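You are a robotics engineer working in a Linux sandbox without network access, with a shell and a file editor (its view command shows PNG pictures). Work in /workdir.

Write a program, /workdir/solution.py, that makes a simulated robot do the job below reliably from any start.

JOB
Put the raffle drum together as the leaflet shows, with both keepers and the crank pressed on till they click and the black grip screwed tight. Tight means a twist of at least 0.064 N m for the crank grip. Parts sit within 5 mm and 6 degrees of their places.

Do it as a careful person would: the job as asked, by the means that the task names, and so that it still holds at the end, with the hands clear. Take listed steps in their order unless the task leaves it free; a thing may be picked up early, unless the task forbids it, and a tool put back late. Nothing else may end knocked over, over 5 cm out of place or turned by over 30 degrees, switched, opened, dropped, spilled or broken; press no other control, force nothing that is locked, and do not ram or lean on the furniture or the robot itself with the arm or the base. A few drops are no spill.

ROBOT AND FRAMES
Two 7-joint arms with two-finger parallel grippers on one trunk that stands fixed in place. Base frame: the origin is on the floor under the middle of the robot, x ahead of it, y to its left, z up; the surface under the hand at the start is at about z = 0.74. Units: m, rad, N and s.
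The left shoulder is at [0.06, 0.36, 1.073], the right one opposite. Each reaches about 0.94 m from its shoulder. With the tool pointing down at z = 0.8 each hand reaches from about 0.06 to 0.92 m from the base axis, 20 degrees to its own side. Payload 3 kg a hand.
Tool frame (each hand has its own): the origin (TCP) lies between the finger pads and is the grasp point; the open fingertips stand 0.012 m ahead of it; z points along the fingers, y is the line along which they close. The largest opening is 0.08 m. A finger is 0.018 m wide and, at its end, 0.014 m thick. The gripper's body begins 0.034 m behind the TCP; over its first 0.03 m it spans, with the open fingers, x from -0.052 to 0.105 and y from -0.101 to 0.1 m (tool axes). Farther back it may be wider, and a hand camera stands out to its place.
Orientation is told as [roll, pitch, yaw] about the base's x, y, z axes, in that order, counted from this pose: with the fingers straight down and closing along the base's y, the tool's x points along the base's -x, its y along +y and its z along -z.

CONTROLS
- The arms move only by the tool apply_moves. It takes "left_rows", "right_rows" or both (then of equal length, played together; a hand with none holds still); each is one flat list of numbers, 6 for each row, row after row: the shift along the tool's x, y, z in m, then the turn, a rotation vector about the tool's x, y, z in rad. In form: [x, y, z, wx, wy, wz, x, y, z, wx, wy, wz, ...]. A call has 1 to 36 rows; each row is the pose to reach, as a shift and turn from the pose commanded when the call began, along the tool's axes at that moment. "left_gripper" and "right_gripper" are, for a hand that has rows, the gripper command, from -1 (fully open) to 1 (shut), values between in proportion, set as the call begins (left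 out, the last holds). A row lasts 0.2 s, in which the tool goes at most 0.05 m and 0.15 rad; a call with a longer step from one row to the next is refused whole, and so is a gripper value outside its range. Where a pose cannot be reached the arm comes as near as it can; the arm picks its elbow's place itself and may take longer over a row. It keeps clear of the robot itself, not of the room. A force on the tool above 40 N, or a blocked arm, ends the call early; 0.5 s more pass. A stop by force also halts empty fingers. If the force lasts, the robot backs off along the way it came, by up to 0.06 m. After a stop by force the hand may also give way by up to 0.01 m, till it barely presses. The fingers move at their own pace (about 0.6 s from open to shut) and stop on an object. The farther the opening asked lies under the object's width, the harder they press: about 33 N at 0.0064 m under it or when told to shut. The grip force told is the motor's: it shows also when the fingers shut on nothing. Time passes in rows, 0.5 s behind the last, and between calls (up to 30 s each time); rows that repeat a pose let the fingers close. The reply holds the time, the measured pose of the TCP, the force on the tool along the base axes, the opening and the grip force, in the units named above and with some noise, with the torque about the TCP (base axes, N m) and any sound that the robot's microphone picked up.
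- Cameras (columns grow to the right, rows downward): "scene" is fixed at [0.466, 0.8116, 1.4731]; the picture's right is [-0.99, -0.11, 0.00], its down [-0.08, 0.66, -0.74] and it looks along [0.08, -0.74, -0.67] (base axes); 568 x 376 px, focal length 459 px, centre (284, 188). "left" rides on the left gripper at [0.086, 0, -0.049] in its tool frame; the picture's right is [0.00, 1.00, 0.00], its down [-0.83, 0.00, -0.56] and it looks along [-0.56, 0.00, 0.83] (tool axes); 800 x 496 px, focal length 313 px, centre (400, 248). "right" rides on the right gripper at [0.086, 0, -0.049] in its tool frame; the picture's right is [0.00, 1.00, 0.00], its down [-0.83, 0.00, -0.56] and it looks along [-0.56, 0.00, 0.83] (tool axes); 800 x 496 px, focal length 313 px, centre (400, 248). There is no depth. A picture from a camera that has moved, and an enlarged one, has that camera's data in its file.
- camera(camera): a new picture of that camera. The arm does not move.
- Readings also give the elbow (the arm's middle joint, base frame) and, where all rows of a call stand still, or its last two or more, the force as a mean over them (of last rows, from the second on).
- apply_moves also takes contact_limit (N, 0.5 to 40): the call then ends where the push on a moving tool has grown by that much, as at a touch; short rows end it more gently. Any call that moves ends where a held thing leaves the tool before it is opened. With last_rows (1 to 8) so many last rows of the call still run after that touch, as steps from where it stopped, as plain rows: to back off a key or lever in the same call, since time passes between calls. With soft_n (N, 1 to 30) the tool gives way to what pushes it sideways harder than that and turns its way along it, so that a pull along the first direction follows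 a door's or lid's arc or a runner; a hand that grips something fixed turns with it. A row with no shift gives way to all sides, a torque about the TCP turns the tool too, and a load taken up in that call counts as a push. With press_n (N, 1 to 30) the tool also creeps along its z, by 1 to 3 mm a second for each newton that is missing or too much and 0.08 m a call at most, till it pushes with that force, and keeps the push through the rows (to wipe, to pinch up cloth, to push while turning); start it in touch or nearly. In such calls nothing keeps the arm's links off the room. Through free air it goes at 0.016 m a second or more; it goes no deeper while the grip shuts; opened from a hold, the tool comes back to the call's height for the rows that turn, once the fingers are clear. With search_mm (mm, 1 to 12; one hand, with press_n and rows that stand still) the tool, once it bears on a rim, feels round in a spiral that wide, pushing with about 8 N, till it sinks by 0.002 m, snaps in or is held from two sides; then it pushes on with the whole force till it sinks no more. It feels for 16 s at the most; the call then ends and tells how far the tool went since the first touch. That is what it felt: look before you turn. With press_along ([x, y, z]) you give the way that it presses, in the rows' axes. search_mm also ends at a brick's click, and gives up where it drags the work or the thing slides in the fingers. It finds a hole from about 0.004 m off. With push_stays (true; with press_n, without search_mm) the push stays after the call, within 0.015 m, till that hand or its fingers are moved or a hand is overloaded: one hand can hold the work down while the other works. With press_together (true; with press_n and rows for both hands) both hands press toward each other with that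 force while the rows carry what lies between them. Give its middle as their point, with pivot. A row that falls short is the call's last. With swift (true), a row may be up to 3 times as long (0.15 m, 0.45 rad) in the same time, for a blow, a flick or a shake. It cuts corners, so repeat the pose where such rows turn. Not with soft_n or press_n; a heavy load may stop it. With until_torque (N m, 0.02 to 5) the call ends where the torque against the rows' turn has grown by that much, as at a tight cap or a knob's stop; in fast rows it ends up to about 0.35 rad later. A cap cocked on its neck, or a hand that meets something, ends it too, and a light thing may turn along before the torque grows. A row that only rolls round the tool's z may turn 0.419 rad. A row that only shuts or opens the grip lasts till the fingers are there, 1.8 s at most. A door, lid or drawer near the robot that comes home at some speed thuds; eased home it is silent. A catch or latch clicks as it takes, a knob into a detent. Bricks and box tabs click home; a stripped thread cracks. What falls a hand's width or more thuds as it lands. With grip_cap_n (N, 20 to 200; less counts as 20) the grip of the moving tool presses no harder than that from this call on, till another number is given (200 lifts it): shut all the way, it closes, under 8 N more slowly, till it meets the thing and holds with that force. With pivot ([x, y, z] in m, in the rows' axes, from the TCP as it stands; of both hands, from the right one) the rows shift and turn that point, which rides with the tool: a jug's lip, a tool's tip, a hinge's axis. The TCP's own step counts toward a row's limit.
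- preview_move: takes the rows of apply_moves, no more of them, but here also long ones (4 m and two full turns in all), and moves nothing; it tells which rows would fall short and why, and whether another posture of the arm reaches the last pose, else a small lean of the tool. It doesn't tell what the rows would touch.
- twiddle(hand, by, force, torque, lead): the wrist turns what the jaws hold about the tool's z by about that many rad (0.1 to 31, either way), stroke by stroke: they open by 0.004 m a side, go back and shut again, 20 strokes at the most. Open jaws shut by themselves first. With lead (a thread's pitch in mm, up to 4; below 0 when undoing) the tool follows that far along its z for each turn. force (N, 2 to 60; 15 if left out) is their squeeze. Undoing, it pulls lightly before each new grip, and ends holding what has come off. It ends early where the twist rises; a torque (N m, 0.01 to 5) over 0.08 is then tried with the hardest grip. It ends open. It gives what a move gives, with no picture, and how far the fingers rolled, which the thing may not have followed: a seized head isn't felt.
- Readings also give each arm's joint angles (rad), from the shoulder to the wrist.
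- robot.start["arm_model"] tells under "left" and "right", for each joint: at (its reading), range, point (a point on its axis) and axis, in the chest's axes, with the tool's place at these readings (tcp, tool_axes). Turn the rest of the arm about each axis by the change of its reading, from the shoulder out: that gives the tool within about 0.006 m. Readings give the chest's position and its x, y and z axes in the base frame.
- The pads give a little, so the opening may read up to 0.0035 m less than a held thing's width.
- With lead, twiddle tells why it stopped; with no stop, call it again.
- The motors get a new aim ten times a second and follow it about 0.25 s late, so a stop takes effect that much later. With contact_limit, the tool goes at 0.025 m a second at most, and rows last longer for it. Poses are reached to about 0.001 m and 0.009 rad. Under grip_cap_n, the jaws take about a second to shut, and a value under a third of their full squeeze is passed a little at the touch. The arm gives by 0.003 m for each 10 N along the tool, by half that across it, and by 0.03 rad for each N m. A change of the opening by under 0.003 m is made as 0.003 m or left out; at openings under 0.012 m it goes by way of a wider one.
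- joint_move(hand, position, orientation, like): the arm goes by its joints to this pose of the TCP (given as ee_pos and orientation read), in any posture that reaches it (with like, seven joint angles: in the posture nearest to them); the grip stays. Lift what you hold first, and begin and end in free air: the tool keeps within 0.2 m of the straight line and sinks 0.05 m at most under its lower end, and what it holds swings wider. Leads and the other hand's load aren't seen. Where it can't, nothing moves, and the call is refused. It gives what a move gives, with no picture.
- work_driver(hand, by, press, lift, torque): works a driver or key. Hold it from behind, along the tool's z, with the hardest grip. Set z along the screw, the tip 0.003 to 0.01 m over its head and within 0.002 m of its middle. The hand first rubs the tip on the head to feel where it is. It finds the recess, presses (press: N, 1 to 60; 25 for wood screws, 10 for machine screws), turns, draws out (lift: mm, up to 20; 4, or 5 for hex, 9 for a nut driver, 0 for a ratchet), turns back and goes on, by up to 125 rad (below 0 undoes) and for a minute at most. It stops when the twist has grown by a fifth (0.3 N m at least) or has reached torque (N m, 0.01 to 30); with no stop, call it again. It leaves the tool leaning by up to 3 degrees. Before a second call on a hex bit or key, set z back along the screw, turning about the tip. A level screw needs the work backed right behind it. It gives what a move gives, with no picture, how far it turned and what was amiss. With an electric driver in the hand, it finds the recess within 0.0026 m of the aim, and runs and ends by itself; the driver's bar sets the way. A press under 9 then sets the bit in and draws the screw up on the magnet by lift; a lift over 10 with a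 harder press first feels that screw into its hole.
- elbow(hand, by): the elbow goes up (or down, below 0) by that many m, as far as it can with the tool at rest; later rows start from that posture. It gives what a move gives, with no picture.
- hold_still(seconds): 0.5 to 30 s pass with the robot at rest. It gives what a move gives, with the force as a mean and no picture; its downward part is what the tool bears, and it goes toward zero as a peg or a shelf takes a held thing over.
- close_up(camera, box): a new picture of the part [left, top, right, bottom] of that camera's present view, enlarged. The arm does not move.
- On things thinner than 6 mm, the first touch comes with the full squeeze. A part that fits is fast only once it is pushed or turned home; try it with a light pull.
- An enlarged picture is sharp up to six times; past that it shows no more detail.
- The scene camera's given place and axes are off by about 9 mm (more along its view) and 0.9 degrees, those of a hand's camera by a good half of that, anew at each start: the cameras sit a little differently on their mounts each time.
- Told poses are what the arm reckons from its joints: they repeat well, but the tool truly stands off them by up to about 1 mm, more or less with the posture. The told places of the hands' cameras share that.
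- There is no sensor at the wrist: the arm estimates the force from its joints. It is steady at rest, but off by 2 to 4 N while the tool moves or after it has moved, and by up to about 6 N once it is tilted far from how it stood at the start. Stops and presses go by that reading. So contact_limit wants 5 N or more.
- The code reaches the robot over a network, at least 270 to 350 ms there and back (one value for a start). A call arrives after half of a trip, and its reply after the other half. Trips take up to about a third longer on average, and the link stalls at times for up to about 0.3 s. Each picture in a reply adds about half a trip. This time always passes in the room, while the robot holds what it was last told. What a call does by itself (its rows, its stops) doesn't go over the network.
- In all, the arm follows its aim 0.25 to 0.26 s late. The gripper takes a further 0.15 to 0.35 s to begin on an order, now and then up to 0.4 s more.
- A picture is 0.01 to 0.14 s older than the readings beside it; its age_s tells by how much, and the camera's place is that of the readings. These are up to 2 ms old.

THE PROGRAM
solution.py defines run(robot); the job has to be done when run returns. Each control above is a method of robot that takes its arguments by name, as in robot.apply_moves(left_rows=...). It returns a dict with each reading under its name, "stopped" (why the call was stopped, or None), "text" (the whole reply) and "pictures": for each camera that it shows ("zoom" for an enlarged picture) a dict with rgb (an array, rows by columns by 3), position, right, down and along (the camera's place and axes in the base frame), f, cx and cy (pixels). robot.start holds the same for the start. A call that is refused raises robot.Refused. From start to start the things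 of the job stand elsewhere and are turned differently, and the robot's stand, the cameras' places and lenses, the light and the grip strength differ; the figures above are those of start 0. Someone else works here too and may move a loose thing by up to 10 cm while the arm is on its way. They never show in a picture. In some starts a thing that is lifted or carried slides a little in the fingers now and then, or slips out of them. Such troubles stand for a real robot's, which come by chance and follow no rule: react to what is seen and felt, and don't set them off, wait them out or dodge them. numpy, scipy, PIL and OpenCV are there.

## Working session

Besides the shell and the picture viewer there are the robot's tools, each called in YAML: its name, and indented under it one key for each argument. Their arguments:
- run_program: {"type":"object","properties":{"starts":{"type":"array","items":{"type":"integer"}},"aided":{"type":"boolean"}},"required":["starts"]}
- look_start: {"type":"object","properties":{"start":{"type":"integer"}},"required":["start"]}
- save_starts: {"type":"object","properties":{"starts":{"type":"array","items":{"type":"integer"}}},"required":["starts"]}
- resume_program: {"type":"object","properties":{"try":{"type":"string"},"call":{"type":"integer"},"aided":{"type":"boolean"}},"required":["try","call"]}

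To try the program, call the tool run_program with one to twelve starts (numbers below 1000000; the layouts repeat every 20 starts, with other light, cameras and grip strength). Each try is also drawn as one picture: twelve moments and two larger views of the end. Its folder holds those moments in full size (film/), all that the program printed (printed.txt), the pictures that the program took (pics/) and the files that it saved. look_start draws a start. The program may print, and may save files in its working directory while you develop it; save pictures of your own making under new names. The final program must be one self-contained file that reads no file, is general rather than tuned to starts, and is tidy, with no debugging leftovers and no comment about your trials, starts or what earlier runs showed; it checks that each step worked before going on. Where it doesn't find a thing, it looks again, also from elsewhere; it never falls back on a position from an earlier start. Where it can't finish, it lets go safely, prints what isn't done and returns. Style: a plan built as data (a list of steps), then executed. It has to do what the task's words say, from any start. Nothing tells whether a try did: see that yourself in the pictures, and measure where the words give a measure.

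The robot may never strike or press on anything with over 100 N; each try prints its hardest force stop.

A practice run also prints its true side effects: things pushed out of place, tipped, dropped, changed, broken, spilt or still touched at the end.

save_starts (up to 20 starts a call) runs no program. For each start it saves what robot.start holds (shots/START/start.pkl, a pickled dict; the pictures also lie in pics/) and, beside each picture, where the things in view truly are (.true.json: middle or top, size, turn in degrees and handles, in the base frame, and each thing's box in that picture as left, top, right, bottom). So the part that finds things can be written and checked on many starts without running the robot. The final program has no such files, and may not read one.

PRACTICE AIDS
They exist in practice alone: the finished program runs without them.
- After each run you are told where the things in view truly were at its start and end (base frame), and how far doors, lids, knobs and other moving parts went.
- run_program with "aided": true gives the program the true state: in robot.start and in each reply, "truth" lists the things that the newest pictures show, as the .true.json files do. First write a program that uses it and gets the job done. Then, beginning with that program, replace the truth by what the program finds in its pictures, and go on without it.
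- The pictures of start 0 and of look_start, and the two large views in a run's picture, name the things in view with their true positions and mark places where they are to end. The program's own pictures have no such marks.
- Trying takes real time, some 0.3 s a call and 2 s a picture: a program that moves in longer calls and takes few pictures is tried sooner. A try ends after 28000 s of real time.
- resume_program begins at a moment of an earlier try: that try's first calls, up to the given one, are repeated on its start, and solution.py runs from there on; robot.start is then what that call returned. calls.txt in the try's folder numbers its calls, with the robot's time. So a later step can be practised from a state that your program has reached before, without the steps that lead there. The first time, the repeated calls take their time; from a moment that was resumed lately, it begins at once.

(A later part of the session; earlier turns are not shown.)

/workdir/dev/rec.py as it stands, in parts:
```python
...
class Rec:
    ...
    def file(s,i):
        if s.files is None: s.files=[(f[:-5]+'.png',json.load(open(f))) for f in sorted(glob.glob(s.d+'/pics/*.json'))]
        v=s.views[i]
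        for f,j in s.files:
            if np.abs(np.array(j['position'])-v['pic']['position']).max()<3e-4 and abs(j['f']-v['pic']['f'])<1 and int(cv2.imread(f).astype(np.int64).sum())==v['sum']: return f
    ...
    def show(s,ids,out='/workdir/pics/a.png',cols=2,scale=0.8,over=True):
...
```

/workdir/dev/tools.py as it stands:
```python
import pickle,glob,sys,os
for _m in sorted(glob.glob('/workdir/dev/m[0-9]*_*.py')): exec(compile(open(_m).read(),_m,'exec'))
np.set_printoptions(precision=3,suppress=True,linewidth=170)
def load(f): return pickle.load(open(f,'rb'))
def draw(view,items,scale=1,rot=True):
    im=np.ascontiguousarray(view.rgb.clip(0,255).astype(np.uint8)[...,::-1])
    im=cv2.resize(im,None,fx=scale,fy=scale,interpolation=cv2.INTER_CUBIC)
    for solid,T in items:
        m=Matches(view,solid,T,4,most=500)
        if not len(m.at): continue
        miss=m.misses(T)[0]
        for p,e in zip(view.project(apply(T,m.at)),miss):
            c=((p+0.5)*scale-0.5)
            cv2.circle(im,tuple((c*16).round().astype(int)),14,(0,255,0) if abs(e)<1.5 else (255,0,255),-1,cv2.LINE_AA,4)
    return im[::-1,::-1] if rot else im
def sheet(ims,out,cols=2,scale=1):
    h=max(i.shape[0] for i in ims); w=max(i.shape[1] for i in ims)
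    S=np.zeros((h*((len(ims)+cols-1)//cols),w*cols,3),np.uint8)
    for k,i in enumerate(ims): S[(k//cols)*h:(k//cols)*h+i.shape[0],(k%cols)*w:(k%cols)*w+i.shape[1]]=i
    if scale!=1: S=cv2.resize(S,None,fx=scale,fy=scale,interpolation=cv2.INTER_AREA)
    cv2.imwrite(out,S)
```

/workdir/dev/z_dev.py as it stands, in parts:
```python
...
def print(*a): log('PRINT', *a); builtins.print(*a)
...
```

```bash
cd /workdir && cat dev/m6_plan.py
```

```text
# ---------------------------------------------------------------- planning moves

BACK = pose((0, 0, -0.07))
FIRST_TURN = 4.4


@dataclass
class Obstacles:
    """Placed solids, each with the berth that it is given, and balls (x, y, z, radius)."""
    bodies: list = field(default_factory=list)
    balls: np.ndarray = field(default_factory=lambda: np.zeros((0, 4)))

    def with_bodies(self, bodies):
        return Obstacles(self.bodies + [(*body, 0) for body in bodies], self.balls)

    def with_arm(self, arm, q, opening):
        hand = [(*body, 8 * MM) for body in gripper(arm.kin.tool(q), opening)]
        return Obstacles(self.bodies + hand, np.vstack([self.balls, arm.kin.balls(q) + (0, 0, 0, 0.015)]))

    def gap_to(self, bodies, enough=0.03):
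        for solid, T in bodies:
            for other, S, berth in self.bodies:
                berth += 2 * MM * (solid is PALM)
                enough = clearance(solid, T, other, S, enough + berth) - berth
                if enough < 0:
                    return enough
            enough = np.min(solid.distance(apply(inv(T), self.balls[:, :3])) - self.balls[:, 3], initial=enough)
        return enough

    def gap_to_balls(self, balls):
        centres, radii = balls[:, :3], balls[:, 3]
        gaps = [centres[:, 2] - TABLE - TableTop.CLUTTER]
        gaps += [solid.distance(apply(inv(T), centres)) - berth for solid, T, berth in self.bodies]
        gaps += [np.linalg.norm(centres - ball[:3], axis=1) - ball[3] for ball in self.balls]
        return np.min(np.array(gaps) - radii)


@dataclass(eq=False)
class Move:
    """A hand's visit to a part at the pose T, with its postures there, drawn back empty, and lifted."""
    arm: Arm
    grasp: Grasp
    T: np.ndarray
    cost: float
    at: np.ndarray
    back: np.ndarray
    lifted: np.ndarray = None
    action: str = None
    detail: object = None

    def meant(self, action, detail=None, cost=0.0):
        return replace(self, action=action, detail=detail, cost=self.cost + cost)


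def cheapest(moves):
    return min(filter(None, moves), key=lambda move: move.cost, default=None)


class Bench:
    """What is known of the table, the things on it and the two arms."""

    def __init__(self, arms, kinds):
        self.arms = arms
        self.things = [Thing(kind) for kind in kinds]
        self.top = None

    def the(self, kind):
        return next(thing for thing in self.things if thing.kind is kind)

    def placed(self):
        return [thing for thing in self.things if thing.place is not None]

    def lying(self):
        """The parts that lie loose."""
        return [thing for thing in self.placed() if thing.kind.grasps and thing.parent is None]

    def spare(self, kind):
        return [thing for thing in self.placed() if thing.kind is kind and not thing.joint]

    def mounted(self, kind=None):
        return [thing for thing in self.things if thing.joint and kind in (None, thing.kind)]

    def free_seats(self, joint):
        return [(host, seat) for host in self.things if host.kind is joint.host for seat in joint.seats
                if not any(thing.parent is host and thing.seat is seat for thing in self.things)]

    def other(self, arm):
        return self.arms[arm is self.arms[0]]

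    def over_table(self, bodies):
        points = np.vstack([apply(T, solid.probes) for solid, T in bodies])
        return np.min(self.top.height(points) if self.top else points[:, 2] - TABLE)


class Planner:
    """Finds moves that keep `leeway` (rad) in the joints and a `berth` round all that isn't being worked on."""

    def __init__(self, bench, leeway=0.1, berth=2 * MM):
        self.bench, self.leeway, self.berth = bench, leeway, berth

    def obstacles(self, *ignored):
        def berth(thing):
            return 0 if thing.joint else self.berth + 10 * MM * (thing.kind is LEAFLETS)
        return Obstacles([(*thing.body, berth(thing)) for thing in self.bench.placed() if thing not in ignored])

    def reach(self, arm, grasp, T, obstacles, lift=None, roll=0.0):
        """The visit with that grasp, during which the part moves by `lift` or the tool rolls; None if it can't be."""
        kin, tool = arm.kin, T @ grasp.G
        if np.linalg.norm(tool[:3, 3] - kin.shoulder) > 1 or tool[2, 2] > 0.3:
            return None
        Q = kin.postures(tool, self.leeway)
        rolled = Q + np.eye(7)[6] * roll * kin.signs[6]
        fits = kin.leeway(rolled) > self.leeway
        if not fits.any():
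            return None
        Q, strain = Q[fits], np.maximum(kin.strain(Q[fits]), kin.strain(rolled[fits]))
        ends = [tool @ BACK] + ([] if lift is None else [pose(lift) @ tool])
        room = 0.012
        for P in [tool, *(blend(tool, end, share) for end in ends for share in (0.25, 0.55, 1)), *rolling(tool, roll)]:
            hand = gripper(P, grasp.opening)
            if self.bench.over_table(hand) < 0.8 * MM or (room := obstacles.gap_to(hand, room)) < 0:
                return None
        for i in np.argsort(strain)[::8][:6]:
            postures = [Q[i]] + [kin.nearest(end, Q[i], self.leeway) for end in ends]
            if all(q is not None and obstacles.gap_to_balls(kin.balls(q)) > 5 * MM for q in postures):
                return Move(arm, grasp, T, strain[i] + grasp.cost + 1 - room / 0.012, *postures)

    def picks(self, thing, obstacles):
        for arm, grasp, twin in itertools.product(self.bench.arms, thing.kind.grasps, thing.kind.twins):
            yield self.reach(arm, grasp, thing.T @ twin, obstacles, thing.kind.lift * Z)

    def seating(self, arm, grasp, joint, S, obstacles):
        """The visit that puts a part on the seat at S."""
        lift = S[:3, 2] * (joint.depth * MM + joint.part.lift)
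        if joint.fastening == "thread":
            return cheapest(self.reach(arm, grasp, S @ spin(Z, a * DEG), obstacles, lift, FIRST_TURN)
                            for a in range(0, 360, 15))
        return cheapest(self.reach(arm, grasp, S @ twin, obstacles, lift) for twin in joint.part.twins)

    def hold(self, arm, obstacles):
        """The visit that steadies the drum by the hub at its round end."""
        axle = upright(self.bench.the(DRUMS).T)
        return cheapest(self.reach(arm, grasp, axle, obstacles) for grasp in HUB_HOLDS)

    def turning(self, arm, crank, angle, obstacles):
        """The visit that turns the crank by its hub; near a half turn it may go either way round."""
        angles = [a for a in (angle, angle - np.copysign(2 * np.pi, angle)) if abs(a) < 3.8]
        moves = [(self.reach(arm, grasp, crank, obstacles, roll=-a), a) for grasp in CRANK_HOLDS for a in angles]
        return cheapest(move.meant("turn", a) for move, a in moves if move)

    def lookout(self, arm, point):
        """A posture in which the camera looks steeply down on a point, from the arm's own side."""
        kin, obstacles, options = arm.kin, self.obstacles(), []
        for yaw, pitch in itertools.product(range(0, 91, 15), (10, 20)):
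            turn = spin(Z, -arm.side * yaw * DEG) @ spin(Y, pitch * DEG) @ DOWN
            T = pose(point) @ turn @ pose(-apply(MOUNT, (0, -0.06, 0.3)))
            if len(kin.postures(T)) and obstacles.gap_to(gripper(T, arm.width)) > 0.02:
                q = kin.easiest(T)
                options.append((kin.strain(q) + abs(yaw - 45) / 45, q))
        return min(needed(options, "look at the drum"), key=lambda option: option[0])[1]

    def workable(self, joint):
        """Whether a seat is within reach with the base where it is (and, for the crank, all that follows)."""
        bench = self.bench
        fixed = self.obstacles(*bench.spare(joint.part), *bench.lying(), bench.the(CRANKS))

        def seats(arm, joint, poses):
            return any(self.seating(arm, grasp, joint, S, fixed)
                       for S in poses for grasp in joint.part.grasps if grasp.final)

        def serves(arm):
            if joint.steadied:
                raised = bench.the(BASES).T @ FORKS.seats[0] @ spin(X, np.pi) @ SQUARE.seats[0]
                if not (self.turning(arm, raised, np.pi, fixed) and self.hold(bench.other(arm), fixed)
                        and seats(arm, STUD, [raised @ STUD.seats[0]])):
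                    return False
            return joint is STUD or seats(arm, joint, [host.T @ seat for host, seat in bench.free_seats(joint)])

        return any(map(serves, bench.arms))

    def in_the_way(self, bodies):
        """The lying parts that these bodies would touch or make hard to pick up."""
        now, zone = self.obstacles(*self.bench.lying()), Obstacles().with_bodies(bodies)

        def shut_in(part):
            easy, hard = (cheapest(self.picks(part, around)) for around in (now, now.with_bodies(bodies)))
            return easy is not None and (hard is None or hard.cost > easy.cost + 1.5)

        return [part for part in self.bench.lying()
                if part.kind is not SIGNS and (zone.gap_to([part.body]) < 0.012 or shut_in(part))]

    def part_for(self, joint):
        """A part that can be brought to the joint, if possible the one nearest to the base; None if there is none."""
        base = self.bench.the(BASES)
        parts = sorted(self.bench.spare(joint.part), key=lambda part: (not part.parent, gap(part.T, base.T)[0]))
        return next((part for part in parts if self.route(part, joint)), None)

    def ready(self, joint):
        """Whether the joint can be made without moving the base."""
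        if joint is STUD:
            grip = self.bench.the(GRIPS)
            return self.workable(joint) and bool(grip.parent or any(self.picks(grip, self.obstacles(grip))))
        return self.workable(joint) and bool(self.part_for(joint))

    def spots(self, thing, keep_out):
        """Poses in which a part could be laid down, on bare table and well apart from all else."""
        top, solid = self.bench.top, thing.kind.solid
        others = [other.body for other in self.bench.placed() if other is not thing]
        spare = top.space(others + list(keep_out)) - solid.radius
        merit = spare.clip(max=0.06) - 0.2 * np.linalg.norm(top.grid - (0.48, 0), axis=2)
        merit[spare < 0.012] = -np.inf
        for _ in range(6):
            if np.isfinite(merit.max()):
                spot = top.grid[np.unravel_index(merit.argmax(), merit.shape)]
                merit[np.linalg.norm(top.grid - spot, axis=2) < 0.09] = -np.inf
                for rest, yaw in itertools.product(thing.kind.rests, range(0, 360, 45)):
                    if apply(rest, solid.corners)[:, 2].min() < 1 * MM:
                        yield pose((*spot, TABLE), Z * yaw * DEG) @ rest

    def route(self, thing, joint=None, keep_out=()):
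        """The cheapest picks, hand-overs and put-downs that bring a part to a seat, or else out of the way."""
        bench, kind = self.bench, thing.kind
        obstacles = self.obstacles(thing)
        holds = list(itertools.product(bench.arms, kind.grasps))
        places = [thing.T, *self.spots(thing, keep_out)]
        meetings = [[pose((max(0.46, bench.top.front + 0.13), y, z), turns(2, yaw * DEG) @ R)
                     for yaw in (0, 45) for R in Rotation.create_group("O").as_matrix()]
                    for y, z in ((0, 0.94), (0, 1.05), (-0.12, 0.96), (0.12, 0.96), (0, 1.13))]

        @cache
        def offers(hold, meeting):
            moves = (self.reach(*hold, P, obstacles) for P in meetings[meeting]
                     if obstacles.gap_to([(kind.solid, P)]) > 0.02)
            return list(filter(None, moves))

        def passes(mover, stayer):
            """Whether one arm can come and go while the other stays."""
            crowd = Obstacles().with_arm(stayer.arm, stayer.at, stayer.grasp.width)
            return all(crowd.gap_to_balls(mover.arm.kin.balls(q)) > 0
                       for q in (mover.at, *np.linspace(mover.back, mover.arm.parked, 10)))

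        def hand_over(giver, taker):
            twins = [twin for twin in kind.twins if fit_together(giver[1], taker[1], twin)]
            for meeting in range(len(meetings) if twins else 0):
                pairs = [(given, self.reach(*taker, given.T @ twin, obstacles))
                         for given in offers(giver, meeting) for twin in twins]
                if move := cheapest(taken.meant("hand_over", given, given.cost + 0.4 * meeting) for given, taken in pairs
                                    if taken and passes(taken, given) and passes(given, taken)):
                    return move

        def visit(action, hold, place):
            around = obstacles.with_bodies(keep_out if place else ())
            move = cheapest(self.reach(*hold, places[place] @ twin, around, kind.lift * Z) for twin in kind.twins)
            return move and move.meant(action)

        def seat(hold):
            moves = [(self.seating(*hold, joint, host.T @ S, obstacles), (joint, host, S))
                     for host, S in bench.free_seats(joint)]
            return cheapest(move.meant("seat", where) for move, where in moves if move)

        start = (thing.parent, thing.parent.grasp) if thing.parent else 0
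        endings = {hold: seat(hold) for hold in filter(None, [start, *holds]) if joint and hold[1].final
                   and (not joint.steadied or self.hold(bench.other(hold[0]), obstacles))}
        endings = {hold: move for hold, move in endings.items() if move}

        def still_to_pay(state):
            if not joint:
                return 0
            return endings[state].cost if state in endings else min(m.cost for m in endings.values()) + (
                1.5 if isinstance(state, int) else 6)

        def options(state):
            """The next states, each with its toll, the least that its move may cost, and the search for that."""
            if isinstance(state, int):
                return [(hold, 0, 1.5 + hold[1].cost, partial(visit, "pick", hold, state)) for hold in holds]
            return ([(hold, 3, 3 + hold[1].cost + state[1].cost, partial(hand_over, state, hold))
                     for hold in holds if hold[0] is not state[0]]
                    + [(place, 4, 1.5, partial(visit, "put", state, place)) for place in range(1, len(places))])

        order, done = itertools.count(), set()
        queue = [(0, 0, 0, start, [], None)]
        while queue and (endings or not joint):
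            _, _, cost, state, moves, search_move = heapq.heappop(queue)
            if state in done:
                continue
            if search_move:
                least, move = search_move[0], search_move[1]()
                if move:
                    cost += max(move.cost, least)
                    heapq.heappush(queue, (cost + still_to_pay(state), -next(order), cost, state, moves + [move], None))
                continue
            if state is None or not joint and isinstance(state, int) and state > 0:
                return moves
            done.add(state)
            if state in endings:
                heapq.heappush(queue, (cost + endings[state].cost, -next(order), 0, None, moves + [endings[state]], None))
            for after, toll, least, look_for in options(state):
                heapq.heappush(queue, (cost + toll + least + still_to_pay(after), next(order), cost + toll, after,
                                       moves, (least, look_for)))

    def base_path(self, joint, movable):
        """The cheapest way to slide the base over bare table to where the joint can be made with ease."""
        bench, top = self.bench, self.bench.top
        base = bench.the(BASES)
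        start, stride = base.T, 4
        fixed = [thing for thing in bench.placed() if thing.parent is None and thing not in (base, *movable)]
        cell = top.cells(start[:3, 3])
        thinned = np.s_[cell[0] % stride::stride, cell[1] % stride::stride]

        def space_round_base(things):
            space, layers = top.space([thing.body for thing in things]), []
            for k in range(18):
                shape = top.footprint([(BASE, pose((*top.grid[40, 40], 0), start[:3, :3]) @ spin(Z, k * 10 * DEG))])
                layers.append(cv2.erode(space, shape[:81, :81].astype(np.uint8))[thinned])
            return np.array(layers * 2)

        free, centres = space_round_base(fixed), top.grid[thinned] - top.grid[tuple(cell)] + start[:2, 3]
        origin = (0, *(cell // stride))
        toll = 1 + (0.035 - free).clip(min=0) ** 2 * 1e4 + 2 * (space_round_base(movable) < np.minimum(free, 0.02))
        toll[(free < min(0.01, max(free[origin], top.CELL))) | (np.abs(centres[..., 1]) > 0.35)
             | (centres[..., 0] > max(0.74, start[0, 3] + 0.02))] = np.inf
        toll[origin] = 1
        nodes, edges = np.arange(toll.size).reshape(toll.shape), []
        for step in list(itertools.product((-1, 0, 1), repeat=3))[:13]:
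            weight = (toll + np.roll(toll, step, (0, 1, 2))) * np.linalg.norm(np.multiply(step, (1.2, 1, 1)))
            edges.append(np.array([weight, nodes, np.roll(nodes, step, (0, 1, 2))])[:, np.isfinite(weight)])
        weights, *ends = np.hstack(edges)
        costs, before = dijkstra(coo_matrix((weights, np.array(ends, int)), (toll.size,) * 2), directed=False,
                                 indices=nodes[origin], return_predecessors=True)

        def place(node):
            k, i, j = np.unravel_index(node, toll.shape)
            return pose((*centres[i, j], start[2, 3]), start[:3, :3]) @ spin(Z, k * 10 * DEG)

        goals = nodes[:, origin[1] % 2::2, origin[2] % 2::2].ravel()
        goals = sorted(goals[np.isfinite(costs[goals])], key=lambda node: costs[node] + 6 * toll.flat[node])
        try:
            for judge in (Planner(bench, 0.25, 12 * MM), self):
                for goal in goals[1:600]:
                    base.T = place(goal)
                    if judge.workable(joint) and (joint.part is not SIGNS or self.ready(joint)):
                        path = [goal]
                        while before[path[0]] >= 0:
                            path.insert(0, before[path[0]])
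                        return [place(node) for node in path]
        finally:
            base.T = start

    def drag(self, path):
        """The visit to a post by which the base can be led farthest along the path."""
        bench, moves = self.bench, []
        base = bench.the(BASES)
        others = self.obstacles(base, *bench.mounted())
        for arm, post, grasp in itertools.product(bench.arms, bench.mounted(POSTS), POST_HOLDS):
            move = self.reach(arm, grasp, post.T, self.obstacles(post))
            q, count = move and move.at, 0
            while q is not None and count + 1 < len(path):
                tool = path[count + 1] @ post.place @ grasp.G
                q = arm.kin.nearest(tool, q, 0.2)
                if (q is None or arm.kin.nearest(tool @ BACK, q, 0.15) is None
                        or min(others.gap_to(gripper(tool, grasp.opening)), others.gap_to_balls(arm.kin.balls(q))) < 0.008):
                    break
                count += 1
            if count:
                moves.append(move.meant("drag", (post, path[1:count + 1]), -5 * count))
        return cheapest(moves)

    def way(self, arm, goal):
        """Postures through which the arm can swing to the goal, clear of all else."""
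        bench, kin, other = self.bench, arm.kin, self.bench.other(arm)
        obstacles = self.obstacles(arm.load).with_arm(other, other.q, other.width)
        sags = [] if not arm.load else [0, 15 * DEG] if arm.load.kind is DRUMS else [0]

        def room(q):
            tool = kin.tool(q)
            bodies = gripper(tool, arm.width) + [(arm.load.kind.solid, tool @ spin(Y, sag) @ arm.load.place)
                                                 for sag in sags]
            return min(obstacles.gap_to(bodies), bench.over_table(bodies), obstacles.gap_to_balls(kin.balls(q)))

        def escapes(q):
            """Postures with the tool raised, drawn back or drawn to the arm's own side."""
            T = kin.tool(q)
            rises = [max(height - T[2, 3], 0) * Z for height in (0.93, 1.03, 1.15)]
            inward = 0.15 * (kin.shoulder - T[:3, 3]) * (1, 1, 0)
            shifts = rises + [rises[1] + inward, rises[2] + inward, -0.1 * T[:3, 2], 0.25 * arm.side * Y]
            postures = (kin.nearest(pose(shift) @ T, q) for shift in shifts if shift.any())
            return [[]] + [[posture] for posture in postures if posture is not None]

        ends = [(q, 0.7 * room(q) - 1 * MM) for q in (arm.q, goal)]

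        def lack(way, bearable):
            worst = 0
            for a, b in zip([arm.q] + way, way):
                for q in np.linspace(a, b, int(np.abs(b - a) @ (12, 12, 10, 10, 6, 6, 4)) + 2)[1:]:
                    wanted = min(0.025, *(gap + 0.04 * np.abs(q - end).max() for end, gap in ends))
                    worst = max(worst, wanted - room(q))
                    if worst > bearable:
                        return True
            return False

        ways = [sum(legs, []) for legs in itertools.product(escapes(arm.q), ([], [arm.parked]), escapes(goal), [[goal]])]
        ways.sort(key=lambda way: np.sum(np.linalg.norm(np.diff([arm.q] + way, axis=0), axis=1) + 0.3))
        for bearable, way in itertools.product((0, 8 * MM, 16 * MM), ways):
            if not lack(way, bearable):
                return [b for a, b in zip([arm.q] + way, way) if np.abs(b - a).max() > 0.02]
        raise Setback(f"the {arm.name} arm has no clear way")


def rolling(tool, roll):
    return [tool @ spin(Z, a) for a in np.linspace(0, roll, int(np.ceil(abs(roll) / 0.2)) + 1)[1:]]


def fit_together(first, second, twin):
    """Whether two hands can hold one part with these grasps, and each can come and go while the other holds."""
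    grasps = [(first, first.G), (second, twin @ second.G)]
    return all(Obstacles().with_bodies(gripper(G, holding.width)).gap_to(
        gripper(blend(H, H @ BACK, share), moving.opening)) > 3 * MM
        for (holding, G), (moving, H) in (grasps, grasps[::-1]) for share in (0, 0.3, 0.6, 1))
```

```bash
cd /workdir && cat dev/rec.py
```

```text
# offline access to a dev run: R=Rec('023_start0'); R.view(i); R.bench(state)
exec(open('/workdir/dev/tools.py').read())
import json
class Tool:
    def __init__(s,T): s.T=T
class Rec:
    def __init__(s,d):
        s.d=glob.glob(f'/workdir/runs/{d}')[0]; s.views,s.rec,s.top,s.end,s.readings=load(s.d+'/rec.pkl'); s.files=None; s.cache={}
    def file(s,i):
        if s.files is None: s.files=[(f[:-5]+'.png',json.load(open(f))) for f in sorted(glob.glob(s.d+'/pics/*.json'))]
        v=s.views[i]
        for f,j in s.files:
            if np.abs(np.array(j['position'])-v['pic']['position']).max()<3e-4 and abs(j['f']-v['pic']['f'])<1 and int(cv2.imread(f).astype(np.int64).sum())==v['sum']: return f
    def things(s,state,tools):
        T=[Thing(k) for k in KIT]; J={j.part.name:j for j in (MORTISE,SLOT,FORKS,FORK_TOP,SQUARE,STUD)}
        for t,(p,par,j,seat) in zip(T,state):
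            t.place,t.joint,t.seat=p,j and J[j],seat
            t.parent=None if par is None else Tool(tools[par=='right']) if isinstance(par,str) else T[par]
        return T
    def at(s,i): return s.things(s.views[i]['state'],s.views[i]['tools'])
    def view(s,i,things=None):
        m=s.views[i]; things=things or s.at(i)
        if i not in s.cache: s.cache[i]=View(dict(m['pic'],rgb=cv2.imread(s.file(i))[...,::-1]),m['fix'])
        v=copy.copy(s.cache[i]); v.id=i
        v.scene={(n if k is None else things[k]):(globals()[name],T) for n,(k,name,T) in enumerate(m['scene'])}
        return v
    def show(s,ids,out='/workdir/pics/a.png',cols=2,scale=0.8,over=True):
        ims=[]
        for i in ids:
            T=s.at(i); v=s.view(i,T); im=np.ascontiguousarray(v.rgb.clip(0,255).astype(np.uint8)[...,::-1])
            for kind,k,vs,st,P,sc in s.rec*over:
                if vs[-1]==i or (len(vs)>2 and i in vs):
                    u=v.onto(T[k]); P=v.tool@P if kind=='load' else P; m=Matches(u,KIT[k].solid,P,4,most=200)
                    if len(m.at):
                        for p,e in zip(v.project(apply(P,m.at)),m.misses(P)[0]): cv2.circle(im,tuple((p*16).round().astype(int)),16,(0,255,0) if abs(e)<1.5 else (255,0,255),-1,cv2.LINE_AA,4)
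            im=np.ascontiguousarray(im[::-1,::-1]); cv2.putText(im,str(i),(5,25),0,0.8,(255,255,0),2); ims.append(im)
        if out: sheet(ims,out,cols,scale)
        return ims
if __name__=='__main__' and sys.argv[0].endswith('rec.py'):
    ids=list(map(int,sys.argv[2:])); Rec(sys.argv[1]).show(ids,cols=2 if len(ids)<5 else 3,scale=0.8 if len(ids)<5 else 0.6,over=not os.environ.get('RAW'))
```

```bash
cd /workdir && cut -c1-170 runs/024_start2/log.txt | grep -v -E '\. [lr] (line|jaws)' | awk '/MOUNT sign/{f=1} f' | head -70
```

```text
 208.9  MOUNT sign
 208.9   BRING sign sign
 208.9    PICK sign left g[0] c0.3 at[0.51, 0.017, 0.745]
 208.9     TAKE sign left g[0] c0.3 at[0.51, 0.017, 0.745]
 215.7      sight sign [20] 0.98/0.79 [-1.2 -0.4 -0.0 | 0.0 -0.0 0.0] 
 221.2      . l touch [-0.1 -0.3 0.3 | -0.0 -0.1 -0.1] F [1.7, -0.5, 0.5] w21.9   
 221.2      sight sign [20, 21] 0.92/0.78 [-0.3 -0.0 -0.0 | 0.0 -0.0 -0.0] 
 222.9      . l touch [0.4 -0.1 -0.1 | -0.1 -0.1 -0.1] F [1.8, -0.5, 0.5] w21.9   
 226.4    SEAT sign left g[0] c0.4 at[0.718, 0.041, 0.757]
 232.3     load sign 22 0.96 0.96 [0.3 0.0 -0.0 | 0.0 0.0 0.2] vs grasp [-0.1 0.0 0.1 | 0.0 0.0 0.2] 
 232.3     sight base [22] 0.94/0.26 [1.0 -0.8 -0.1 | -0.0 0.0 0.3] 
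 232.3     height 58.9
 236.7     . l touch [-0.1 -0.2 -0.2 | 0.0 0.1 0.0] F [0.6, -0.5, 0.4] w6.0   
 236.7     load sign 23 0.98 0.98 [0.0 -0.0 0.0 | 0.1 0.2 0.0] vs grasp [-0.1 0.0 0.1 | 0.1 0.2 0.2] 
 236.7     sight base [22, 23] 0.84/0.28 [0.1 0.1 -0.1 | -0.0 0.0 0.1] 
 236.7     height 17.3
 239.7     . l touch [-0.3 -0.2 0.1 | 0.1 0.3 0.1] F [0.8, -1.1, 0.7] w6.0   
 242.9     . l touch [-0.7 0.5 -10.9 | 0.1 0.2 0.1] F [0.3, -0.7, 0.3] w6.0 stopped in row 6 (left hand): the force on the tool changed by as much  
 242.9     height 8.9
 247.1     . l touch [0.3 0.0 -11.3 | -0.0 -0.1 -0.4] F [0.6, -1.2, 1.2] w6.0 stopped in row 6 (left hand): the force on the tool changed by as much  
 247.1     height 9.3
 251.2     . l touch [0.5 -0.2 -11.2 | -0.0 -0.1 0.1] F [0.5, -0.4, 0.0] w6.0 stopped in row 5 (left hand): the force on the tool changed by as much  
 251.2     height 9.2
 255.6     . l touch [-0.8 0.4 -10.2 | -0.0 0.0 0.1] F [0.9, -0.3, 0.4] w6.0 stopped in row 6 (left hand): the force on the tool changed by as much  
 255.6     height 8.2
 259.9     . l touch [-0.1 -0.9 -10.4 | -0.0 0.0 0.1] F [0.6, 0.1, -0.2] w6.0 stopped in row 6 (left hand): the force on the tool changed by as much  
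 259.9     height 8.4
 264.3     . l touch [0.6 1.0 -10.9 | -0.0 0.0 0.1] F [1.4, 0.9, -1.7] w6.0 stopped in row 6 (left hand): the force on the tool changed by as much  
 264.3     height 8.9
 268.6     . l touch [-0.4 0.2 -11.1 | -0.0 0.0 -0.4] F [0.0, 1.5, -0.2] w6.0 stopped in row 6 (left hand): the force on the tool changed by as much  
 268.6     height 9.1
 272.9     . l touch [-0.1 -0.4 -10.9 | -0.0 0.0 0.1] F [-0.1, 0.2, 0.1] w6.0 stopped in row 6 (left hand): the force on the tool changed by as much  
 272.9     height 8.9
 277.0     . l touch [-0.0 -0.5 -11.2 | -0.0 0.0 0.1] F [0.9, 0.0, 0.2] w6.0 stopped in row 5 (left hand): the force on the tool changed by as much  
 277.0     height 9.2
 281.2     . l touch [0.0 0.1 -11.1 | -0.0 -0.1 -0.4] F [0.7, 0.1, 0.1] w6.0 stopped in row 6 (left hand): the force on the tool changed by as much  
 281.2     height 9.1
 285.4     . l touch [-0.0 0.3 -10.9 | 0.1 -0.1 0.1] F [0.1, -0.4, 0.2] w6.0 stopped in row 6 (left hand): the force on the tool changed by as much  
 285.4     height 8.9
 289.7     . l touch [-0.2 0.4 -11.0 | -0.4 -0.1 0.1] F [0.2, -0.5, -0.1] w6.0 stopped in row 6 (left hand): the force on the tool changed by as much  
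 289.7     height 9.0
 294.0     . l touch [0.2 0.2 -11.3 | 0.2 0.3 0.1] F [0.8, -0.1, 0.8] w6.0 stopped in row 6 (left hand): the force on the tool changed by as much  
 294.0     height 9.3
 295.2  PRINT Setback while trying to set the sign in its slot: the sign doesn't go in.
 295.2  SURVEY
 313.7   sight leaflet [24, 25] 0.88/0.43 [-0.5 0.2 0.0 | -0.0 0.0 0.4] 
 313.7   sight base [24, 25] 0.99/0.82 [-0.1 0.3 0.0 | 0.0 -0.0 -0.3] 
 313.7   sight drum [24, 25] 0.89/0.93 [-0.0 0.1 0.0 | 0.0 0.0 -0.7] 
 313.7   sight crank [24, 25] 0.95/1.00 [-0.4 0.0 0.0 | -0.0 0.0 -0.7] 
 313.7   sight grip [24, 25] 0.94/1.00 [-0.1 0.1 0.6 | -0.2 0.0 -0.0] 
 313.7   sight keeper [24, 25] 0.96/1.00 [-0.8 -0.2 -0.0 | -0.0 0.0 -0.5] 
 313.7   sight keeper [24, 25] 0.99/1.00 [1.5 4.2 0.0 | -0.0 -0.0 0.0] 
 313.7  MOUNT post
 313.7  MOUNT sign
 313.7   BRING sign sign
 313.7    SEAT sign left g[0] c0.4 at[0.719, 0.042, 0.757]
 320.3     load sign 26 0.89 0.89 [0.0 0.0 0.0 | 0.0 0.0 -0.0] vs grasp [-0.0 0.0 0.1 | 0.1 0.3 0.1] 
 320.3     sight base [26] 0.97/0.24 [-0.3 0.0 -0.1 | -0.0 0.0 0.2] 
 320.3     height 58.9
 324.7     . l touch [0.3 0.1 -0.0 | -0.1 0.2 0.2] F [1.0, 1.1, 0.0] w6.0   
 324.7     load sign 27 0.99 0.99 [-0.1 -0.0 0.0 | -0.0 0.1 0.0] vs grasp [-0.1 0.0 0.1 | 0.1 0.4 0.2] 
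 324.7     sight base [26, 27] 0.89/0.23 [0.3 0.1 -0.1 | -0.0 0.0 0.1] 
 324.7     height 17.1
 327.8     . l touch [0.1 -0.0 -0.4 | -0.1 0.1 0.0] F [0.8, -0.6, -0.4] w6.0   
 331.0     . l touch [-0.0 -0.3 -10.9 | -0.1 0.3 0.0] F [0.8, -0.1, -0.1] w6.0 stopped in row 6 (left hand): the force on the tool changed by as much  
 331.0     height 8.9
 335.2     . l touch [-0.8 0.3 -11.1 | 0.2 0.1 -0.1] F [1.5, 0.3, 0.5] w6.0 stopped in row 6 (left hand): the force on the tool changed by as much  
 335.2     height 9.1
 339.4     . l touch [0.4 0.1 -11.1 | -0.1 -0.3 -0.3] F [0.8, 0.7, 0.9] w6.0 stopped in row 6 (left hand): the force on the tool changed by as much  
 339.4     height 9.1
```

```bash
cd /workdir && export OMP_NUM_THREADS=1 OPENBLAS_NUM_THREADS=1; python3 dev/rec.py 024_start2 22 23 26 27; cat dev/tools.py
```

```text
import pickle,glob,sys,os
for _m in sorted(glob.glob('/workdir/dev/m[0-9]*_*.py')): exec(compile(open(_m).read(),_m,'exec'))
np.set_printoptions(precision=3,suppress=True,linewidth=170)
def load(f): return pickle.load(open(f,'rb'))
def draw(view,items,scale=1,rot=True):
    im=np.ascontiguousarray(view.rgb.clip(0,255).astype(np.uint8)[...,::-1])
    im=cv2.resize(im,None,fx=scale,fy=scale,interpolation=cv2.INTER_CUBIC)
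    for solid,T in items:
        m=Matches(view,solid,T,4,most=500)
        if not len(m.at): continue
        miss=m.misses(T)[0]
        for p,e in zip(view.project(apply(T,m.at)),miss):
            c=((p+0.5)*scale-0.5)
            cv2.circle(im,tuple((c*16).round().astype(int)),14,(0,255,0) if abs(e)<1.5 else (255,0,255),-1,cv2.LINE_AA,4)
    return im[::-1,::-1] if rot else im
def sheet(ims,out,cols=2,scale=1):
    h=max(i.shape[0] for i in ims); w=max(i.shape[1] for i in ims)
    S=np.zeros((h*((len(ims)+cols-1)//cols),w*cols,3),np.uint8)
    for k,i in enumerate(ims): S[(k//cols)*h:(k//cols)*h+i.shape[0],(k%cols)*w:(k%cols)*w+i.shape[1]]=i
    if scale!=1: S=cv2.resize(S,None,fx=scale,fy=scale,interpolation=cv2.INTER_AREA)
    cv2.imwrite(out,S)
```

View /workdir/pics/a.png

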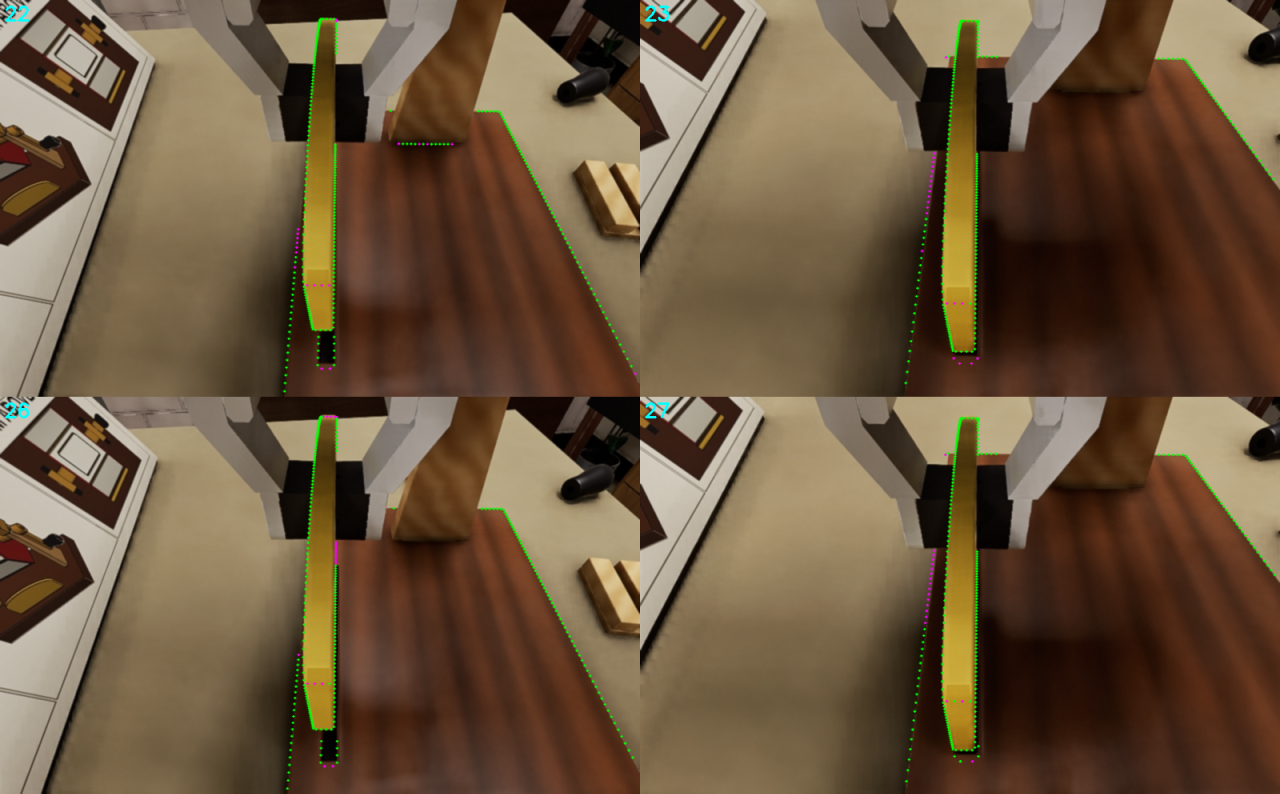

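```bash
cd /workdir && export OMP_NUM_THREADS=1 OPENBLAS_NUM_THREADS=1; python3 - <<'E'
import json,glob
for s in (0,1,2,3,4,6):
    seen={}
    for f in glob.glob(f'shots/{s}/pics/*.true.json'):
        j=json.load(open(f))
        for t in (j if isinstance(j,list) else j['things']):
            seen[t['name']]=t
    for n,t in seen.items():
        if 'sign' in n or 'base' in n: print(s,{k:v for k,v in t.items() if k!='box'})
E
grep -n -E "height|sight base|load sign" runs/024_start{0,1,3,4,6}/log.txt | grep -A4 "load sign" | cut -c1-170 | head -70
```

```text
0 {'name': 'raffle base', 'centre': [0.691, 0.147, 0.753], 'size': [0.25, 0.15, 0.026], 'yaw': -84.0, 'tilt': 0, 'foot_top_z': [0.74, 0.766]}
0 {'name': 'raffle sign', 'centre': [0.552, 0.244, 0.768], 'size': [0.12, 0.006, 0.046], 'yaw': -79.0, 'tilt': 0, 'foot_top_z': [0.745, 0.791]}
0 {'name': 'sign rest', 'centre': [0.552, 0.244, 0.747], 'size': [0.06, 0.036, 0.014], 'yaw': -79.0, 'tilt': 0, 'foot_top_z': [0.74, 0.754]}
1 {'name': 'raffle base', 'centre': [0.518, 0.022, 0.753], 'size': [0.25, 0.15, 0.026], 'yaw': -90.0, 'tilt': 0, 'foot_top_z': [0.74, 0.766]}
1 {'name': 'raffle sign', 'centre': [0.364, -0.052, 0.768], 'size': [0.12, 0.006, 0.046], 'yaw': -78.0, 'tilt': 0, 'foot_top_z': [0.745, 0.791]}
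1 {'name': 'sign rest', 'centre': [0.364, -0.052, 0.747], 'size': [0.06, 0.036, 0.014], 'yaw': -78.0, 'tilt': 0, 'foot_top_z': [0.74, 0.754]}
2 {'name': 'raffle base', 'centre': [0.66, 0.047, 0.753], 'size': [0.25, 0.15, 0.026], 'yaw': 82.0, 'tilt': 0, 'foot_top_z': [0.74, 0.766]}
2 {'name': 'raffle sign', 'centre': [0.51, 0.015, 0.768], 'size': [0.12, 0.006, 0.046], 'yaw': -105.0, 'tilt': 0, 'foot_top_z': [0.745, 0.791]}
2 {'name': 'sign rest', 'centre': [0.51, 0.015, 0.747], 'size': [0.06, 0.036, 0.014], 'yaw': -105.0, 'tilt': 0, 'foot_top_z': [0.74, 0.754]}
3 {'name': 'raffle base', 'centre': [0.544, 0.048, 0.753], 'size': [0.25, 0.15, 0.026], 'yaw': -108.0, 'tilt': 0, 'foot_top_z': [0.74, 0.766]}
3 {'name': 'raffle sign', 'centre': [0.32, 0.041, 0.768], 'size': [0.12, 0.006, 0.046], 'yaw': -92.0, 'tilt': 0, 'foot_top_z': [0.745, 0.791]}
3 {'name': 'sign rest', 'centre': [0.32, 0.041, 0.747], 'size': [0.06, 0.036, 0.014], 'yaw': -92.0, 'tilt': 0, 'foot_top_z': [0.74, 0.754]}
4 {'name': 'raffle base', 'centre': [0.719, 0.033, 0.753], 'size': [0.25, 0.15, 0.026], 'yaw': -41.0, 'tilt': 0, 'foot_top_z': [0.74, 0.766]}
4 {'name': 'raffle sign', 'centre': [0.524, 0.086, 0.768], 'size': [0.12, 0.006, 0.046], 'yaw': -118.0, 'tilt': 0, 'foot_top_z': [0.745, 0.791]}
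4 {'name': 'sign rest', 'centre': [0.524, 0.086, 0.747], 'size': [0.06, 0.036, 0.014], 'yaw': -118.0, 'tilt': 0, 'foot_top_z': [0.74, 0.754]}
6 {'name': 'raffle base', 'centre': [0.708, 0.035, 0.753], 'size': [0.25, 0.15, 0.026], 'yaw': -4.0, 'tilt': 0, 'foot_top_z': [0.74, 0.766]}
6 {'name': 'raffle sign', 'centre': [0.541, -0.063, 0.768], 'size': [0.12, 0.006, 0.046], 'yaw': -88.0, 'tilt': 0, 'foot_top_z': [0.745, 0.791]}
6 {'name': 'sign rest', 'centre': [0.541, -0.063, 0.747], 'size': [0.06, 0.036, 0.014], 'yaw': -88.0, 'tilt': 0, 'foot_top_z': [0.74, 0.754]}
runs/024_start0/log.txt:118: 228.4     load sign 23 0.96 0.96 [0.6 -0.1 -0.0 | -0.1 0.1 0.1] vs grasp [0.0 -0.1 0.1 | -0.1 0.1 0.1] 
runs/024_start0/log.txt:119: 228.4     sight base [23] 0.94/0.25 [-0.2 0.3 -0.0 | -0.0 0.0 -0.2] 
runs/024_start0/log.txt:120: 228.4     height 58.9
runs/024_start0/log.txt:123: 232.6     load sign 24 0.95 0.95 [-0.1 -0.0 0.0 | -0.1 0.2 -0.1] vs grasp [-0.1 -0.1 0.1 | -0.2 0.3 0.0] 
runs/024_start0/log.txt:124: 232.6     sight base [23, 24] 0.93/0.30 [0.1 0.2 -0.0 | -0.0 -0.0 0.1] 
runs/024_start0/log.txt:125: 232.6     height 17.6
runs/024_start0/log.txt:130: 239.7     height -0.0
runs/024_start0/log.txt:133: 243.1     sight base [25] 1.00/0.21 [-0.1 -0.0 -0.0 | -0.0 0.0 -0.0] 
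--
runs/024_start1/log.txt:114: 219.1     load sign 22 0.96 0.96 [-0.2 -0.1 -0.0 | -0.1 -0.1 -0.1] vs grasp [-0.3 -0.1 0.3 | -0.1 -0.1 -0.1] 
runs/024_start1/log.txt:115: 219.1     sight base [22] 0.98/0.31 [-0.7 0.6 0.1 | 0.0 0.0 0.1] 
runs/024_start1/log.txt:116: 219.1     height 58.3
runs/024_start1/log.txt:119: 223.5     load sign 23 0.94 0.94 [-0.1 -0.0 -0.0 | -0.1 -0.1 -0.0] vs grasp [-0.4 -0.1 0.3 | -0.2 -0.2 -0.1] 
runs/024_start1/log.txt:120: 223.5     sight base [22, 23] 0.97/0.31 [-0.1 -0.0 0.1 | 0.0 0.0 0.0] 
runs/024_start1/log.txt:121: 223.5     height 17.3
runs/024_start1/log.txt:126: 229.7     height 8.1
runs/024_start1/log.txt:130: 234.7     height -0.1
--
runs/024_start3/log.txt:114: 235.9     load sign 22 0.82 0.82 [1.0 -0.0 -0.0 | -0.0 -0.1 0.1] vs grasp [1.0 -0.0 -0.2 | -0.0 -0.1 0.1] 
runs/024_start3/log.txt:115: 235.9     sight base [22] 0.90/0.34 [1.1 0.4 -0.0 | -0.0 0.0 0.2] 
runs/024_start3/log.txt:116: 235.9     height 59.5
runs/024_start3/log.txt:119: 240.4     load sign 23 0.98 0.98 [-0.1 -0.1 -0.0 | -0.3 0.1 -0.0] vs grasp [0.9 -0.2 -0.2 | -0.3 -0.1 0.0] 
runs/024_start3/log.txt:120: 240.4     sight base [22, 23] 0.93/0.34 [-0.3 0.2 0.0 | 0.0 0.0 -0.1] 
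runs/024_start3/log.txt:121: 240.4     height 16.7
runs/024_start3/log.txt:126: 247.7     height 0.1
runs/024_start3/log.txt:129: 251.3     sight base [24] 1.00/0.22 [0.2 -0.1 0.0 | 0.0 0.0 0.1] 
--
runs/024_start4/log.txt:114: 229.6     load sign 22 0.93 0.93 [-0.4 -0.1 -0.0 | 0.0 0.1 0.0] vs grasp [-0.4 -0.1 0.1 | 0.0 0.1 0.0] 
runs/024_start4/log.txt:115: 229.6     sight base [22] 0.83/0.25 [0.5 0.4 -0.0 | -0.0 0.0 0.2] 
runs/024_start4/log.txt:116: 229.6     height 59.5
runs/024_start4/log.txt:119: 233.9     load sign 23 0.96 0.96 [-0.1 0.0 -0.0 | 0.0 0.2 -0.1] vs grasp [-0.5 -0.1 0.1 | 0.1 0.3 -0.0] 
runs/024_start4/log.txt:120: 233.9     sight base [22, 23] 0.88/0.25 [-0.2 0.2 -0.1 | -0.0 -0.0 0.0] 
runs/024_start4/log.txt:121: 233.9     height 17.4
runs/024_start4/log.txt:126: 239.9     height 8.3
runs/024_start4/log.txt:130: 244.1     height 8.7
--
runs/024_start6/log.txt:114: 233.0     load sign 22 0.98 0.98 [-0.6 -0.2 -0.0 | -0.4 -0.2 -0.1] vs grasp [-0.4 -0.2 0.0 | -0.4 -0.2 -0.1] 
runs/024_start6/log.txt:115: 233.0     sight base [22] 0.86/0.28 [1.4 0.2 0.0 | 0.0 0.0 0.1] 
runs/024_start6/log.txt:116: 233.0     height 59.1
runs/024_start6/log.txt:119: 237.4     load sign 23 0.96 0.96 [-0.0 -0.0 -0.0 | -0.1 -0.1 -0.0] vs grasp [-0.4 -0.2 0.0 | -0.5 -0.3 -0.1] 
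runs/024_start6/log.txt:120: 237.4     sight base [22, 23] 0.82/0.27 [0.3 0.1 0.0 | 0.0 -0.0 0.1] 
runs/024_start6/log.txt:121: 237.4     height 16.7
runs/024_start6/log.txt:126: 243.7     height 8.1
runs/024_start6/log.txt:130: 247.7     height 8.5
```

```bash
cd /workdir && export OMP_NUM_THREADS=1 OPENBLAS_NUM_THREADS=1; cat > /tmp/a.py <<'E'
exec(open('/workdir/dev/rec.py').read())
R=Rec('024_start2')
ims=[]
for i in (22,23):
    im=cv2.imread(R.file(i))[::-1,::-1]
    ims.append(cv2.resize(im[280:496,300:500],None,fx=3,fy=3,interpolation=cv2.INTER_CUBIC))
o=R.show([22,23],out=None)
for im in o: ims.append(cv2.resize(im[280:496,300:500],None,fx=3,fy=3,interpolation=cv2.INTER_CUBIC))
sheet(ims,'/workdir/pics/a.png',4,0.7)
E
python3 /tmp/a.py
```

```text
(no output)
```

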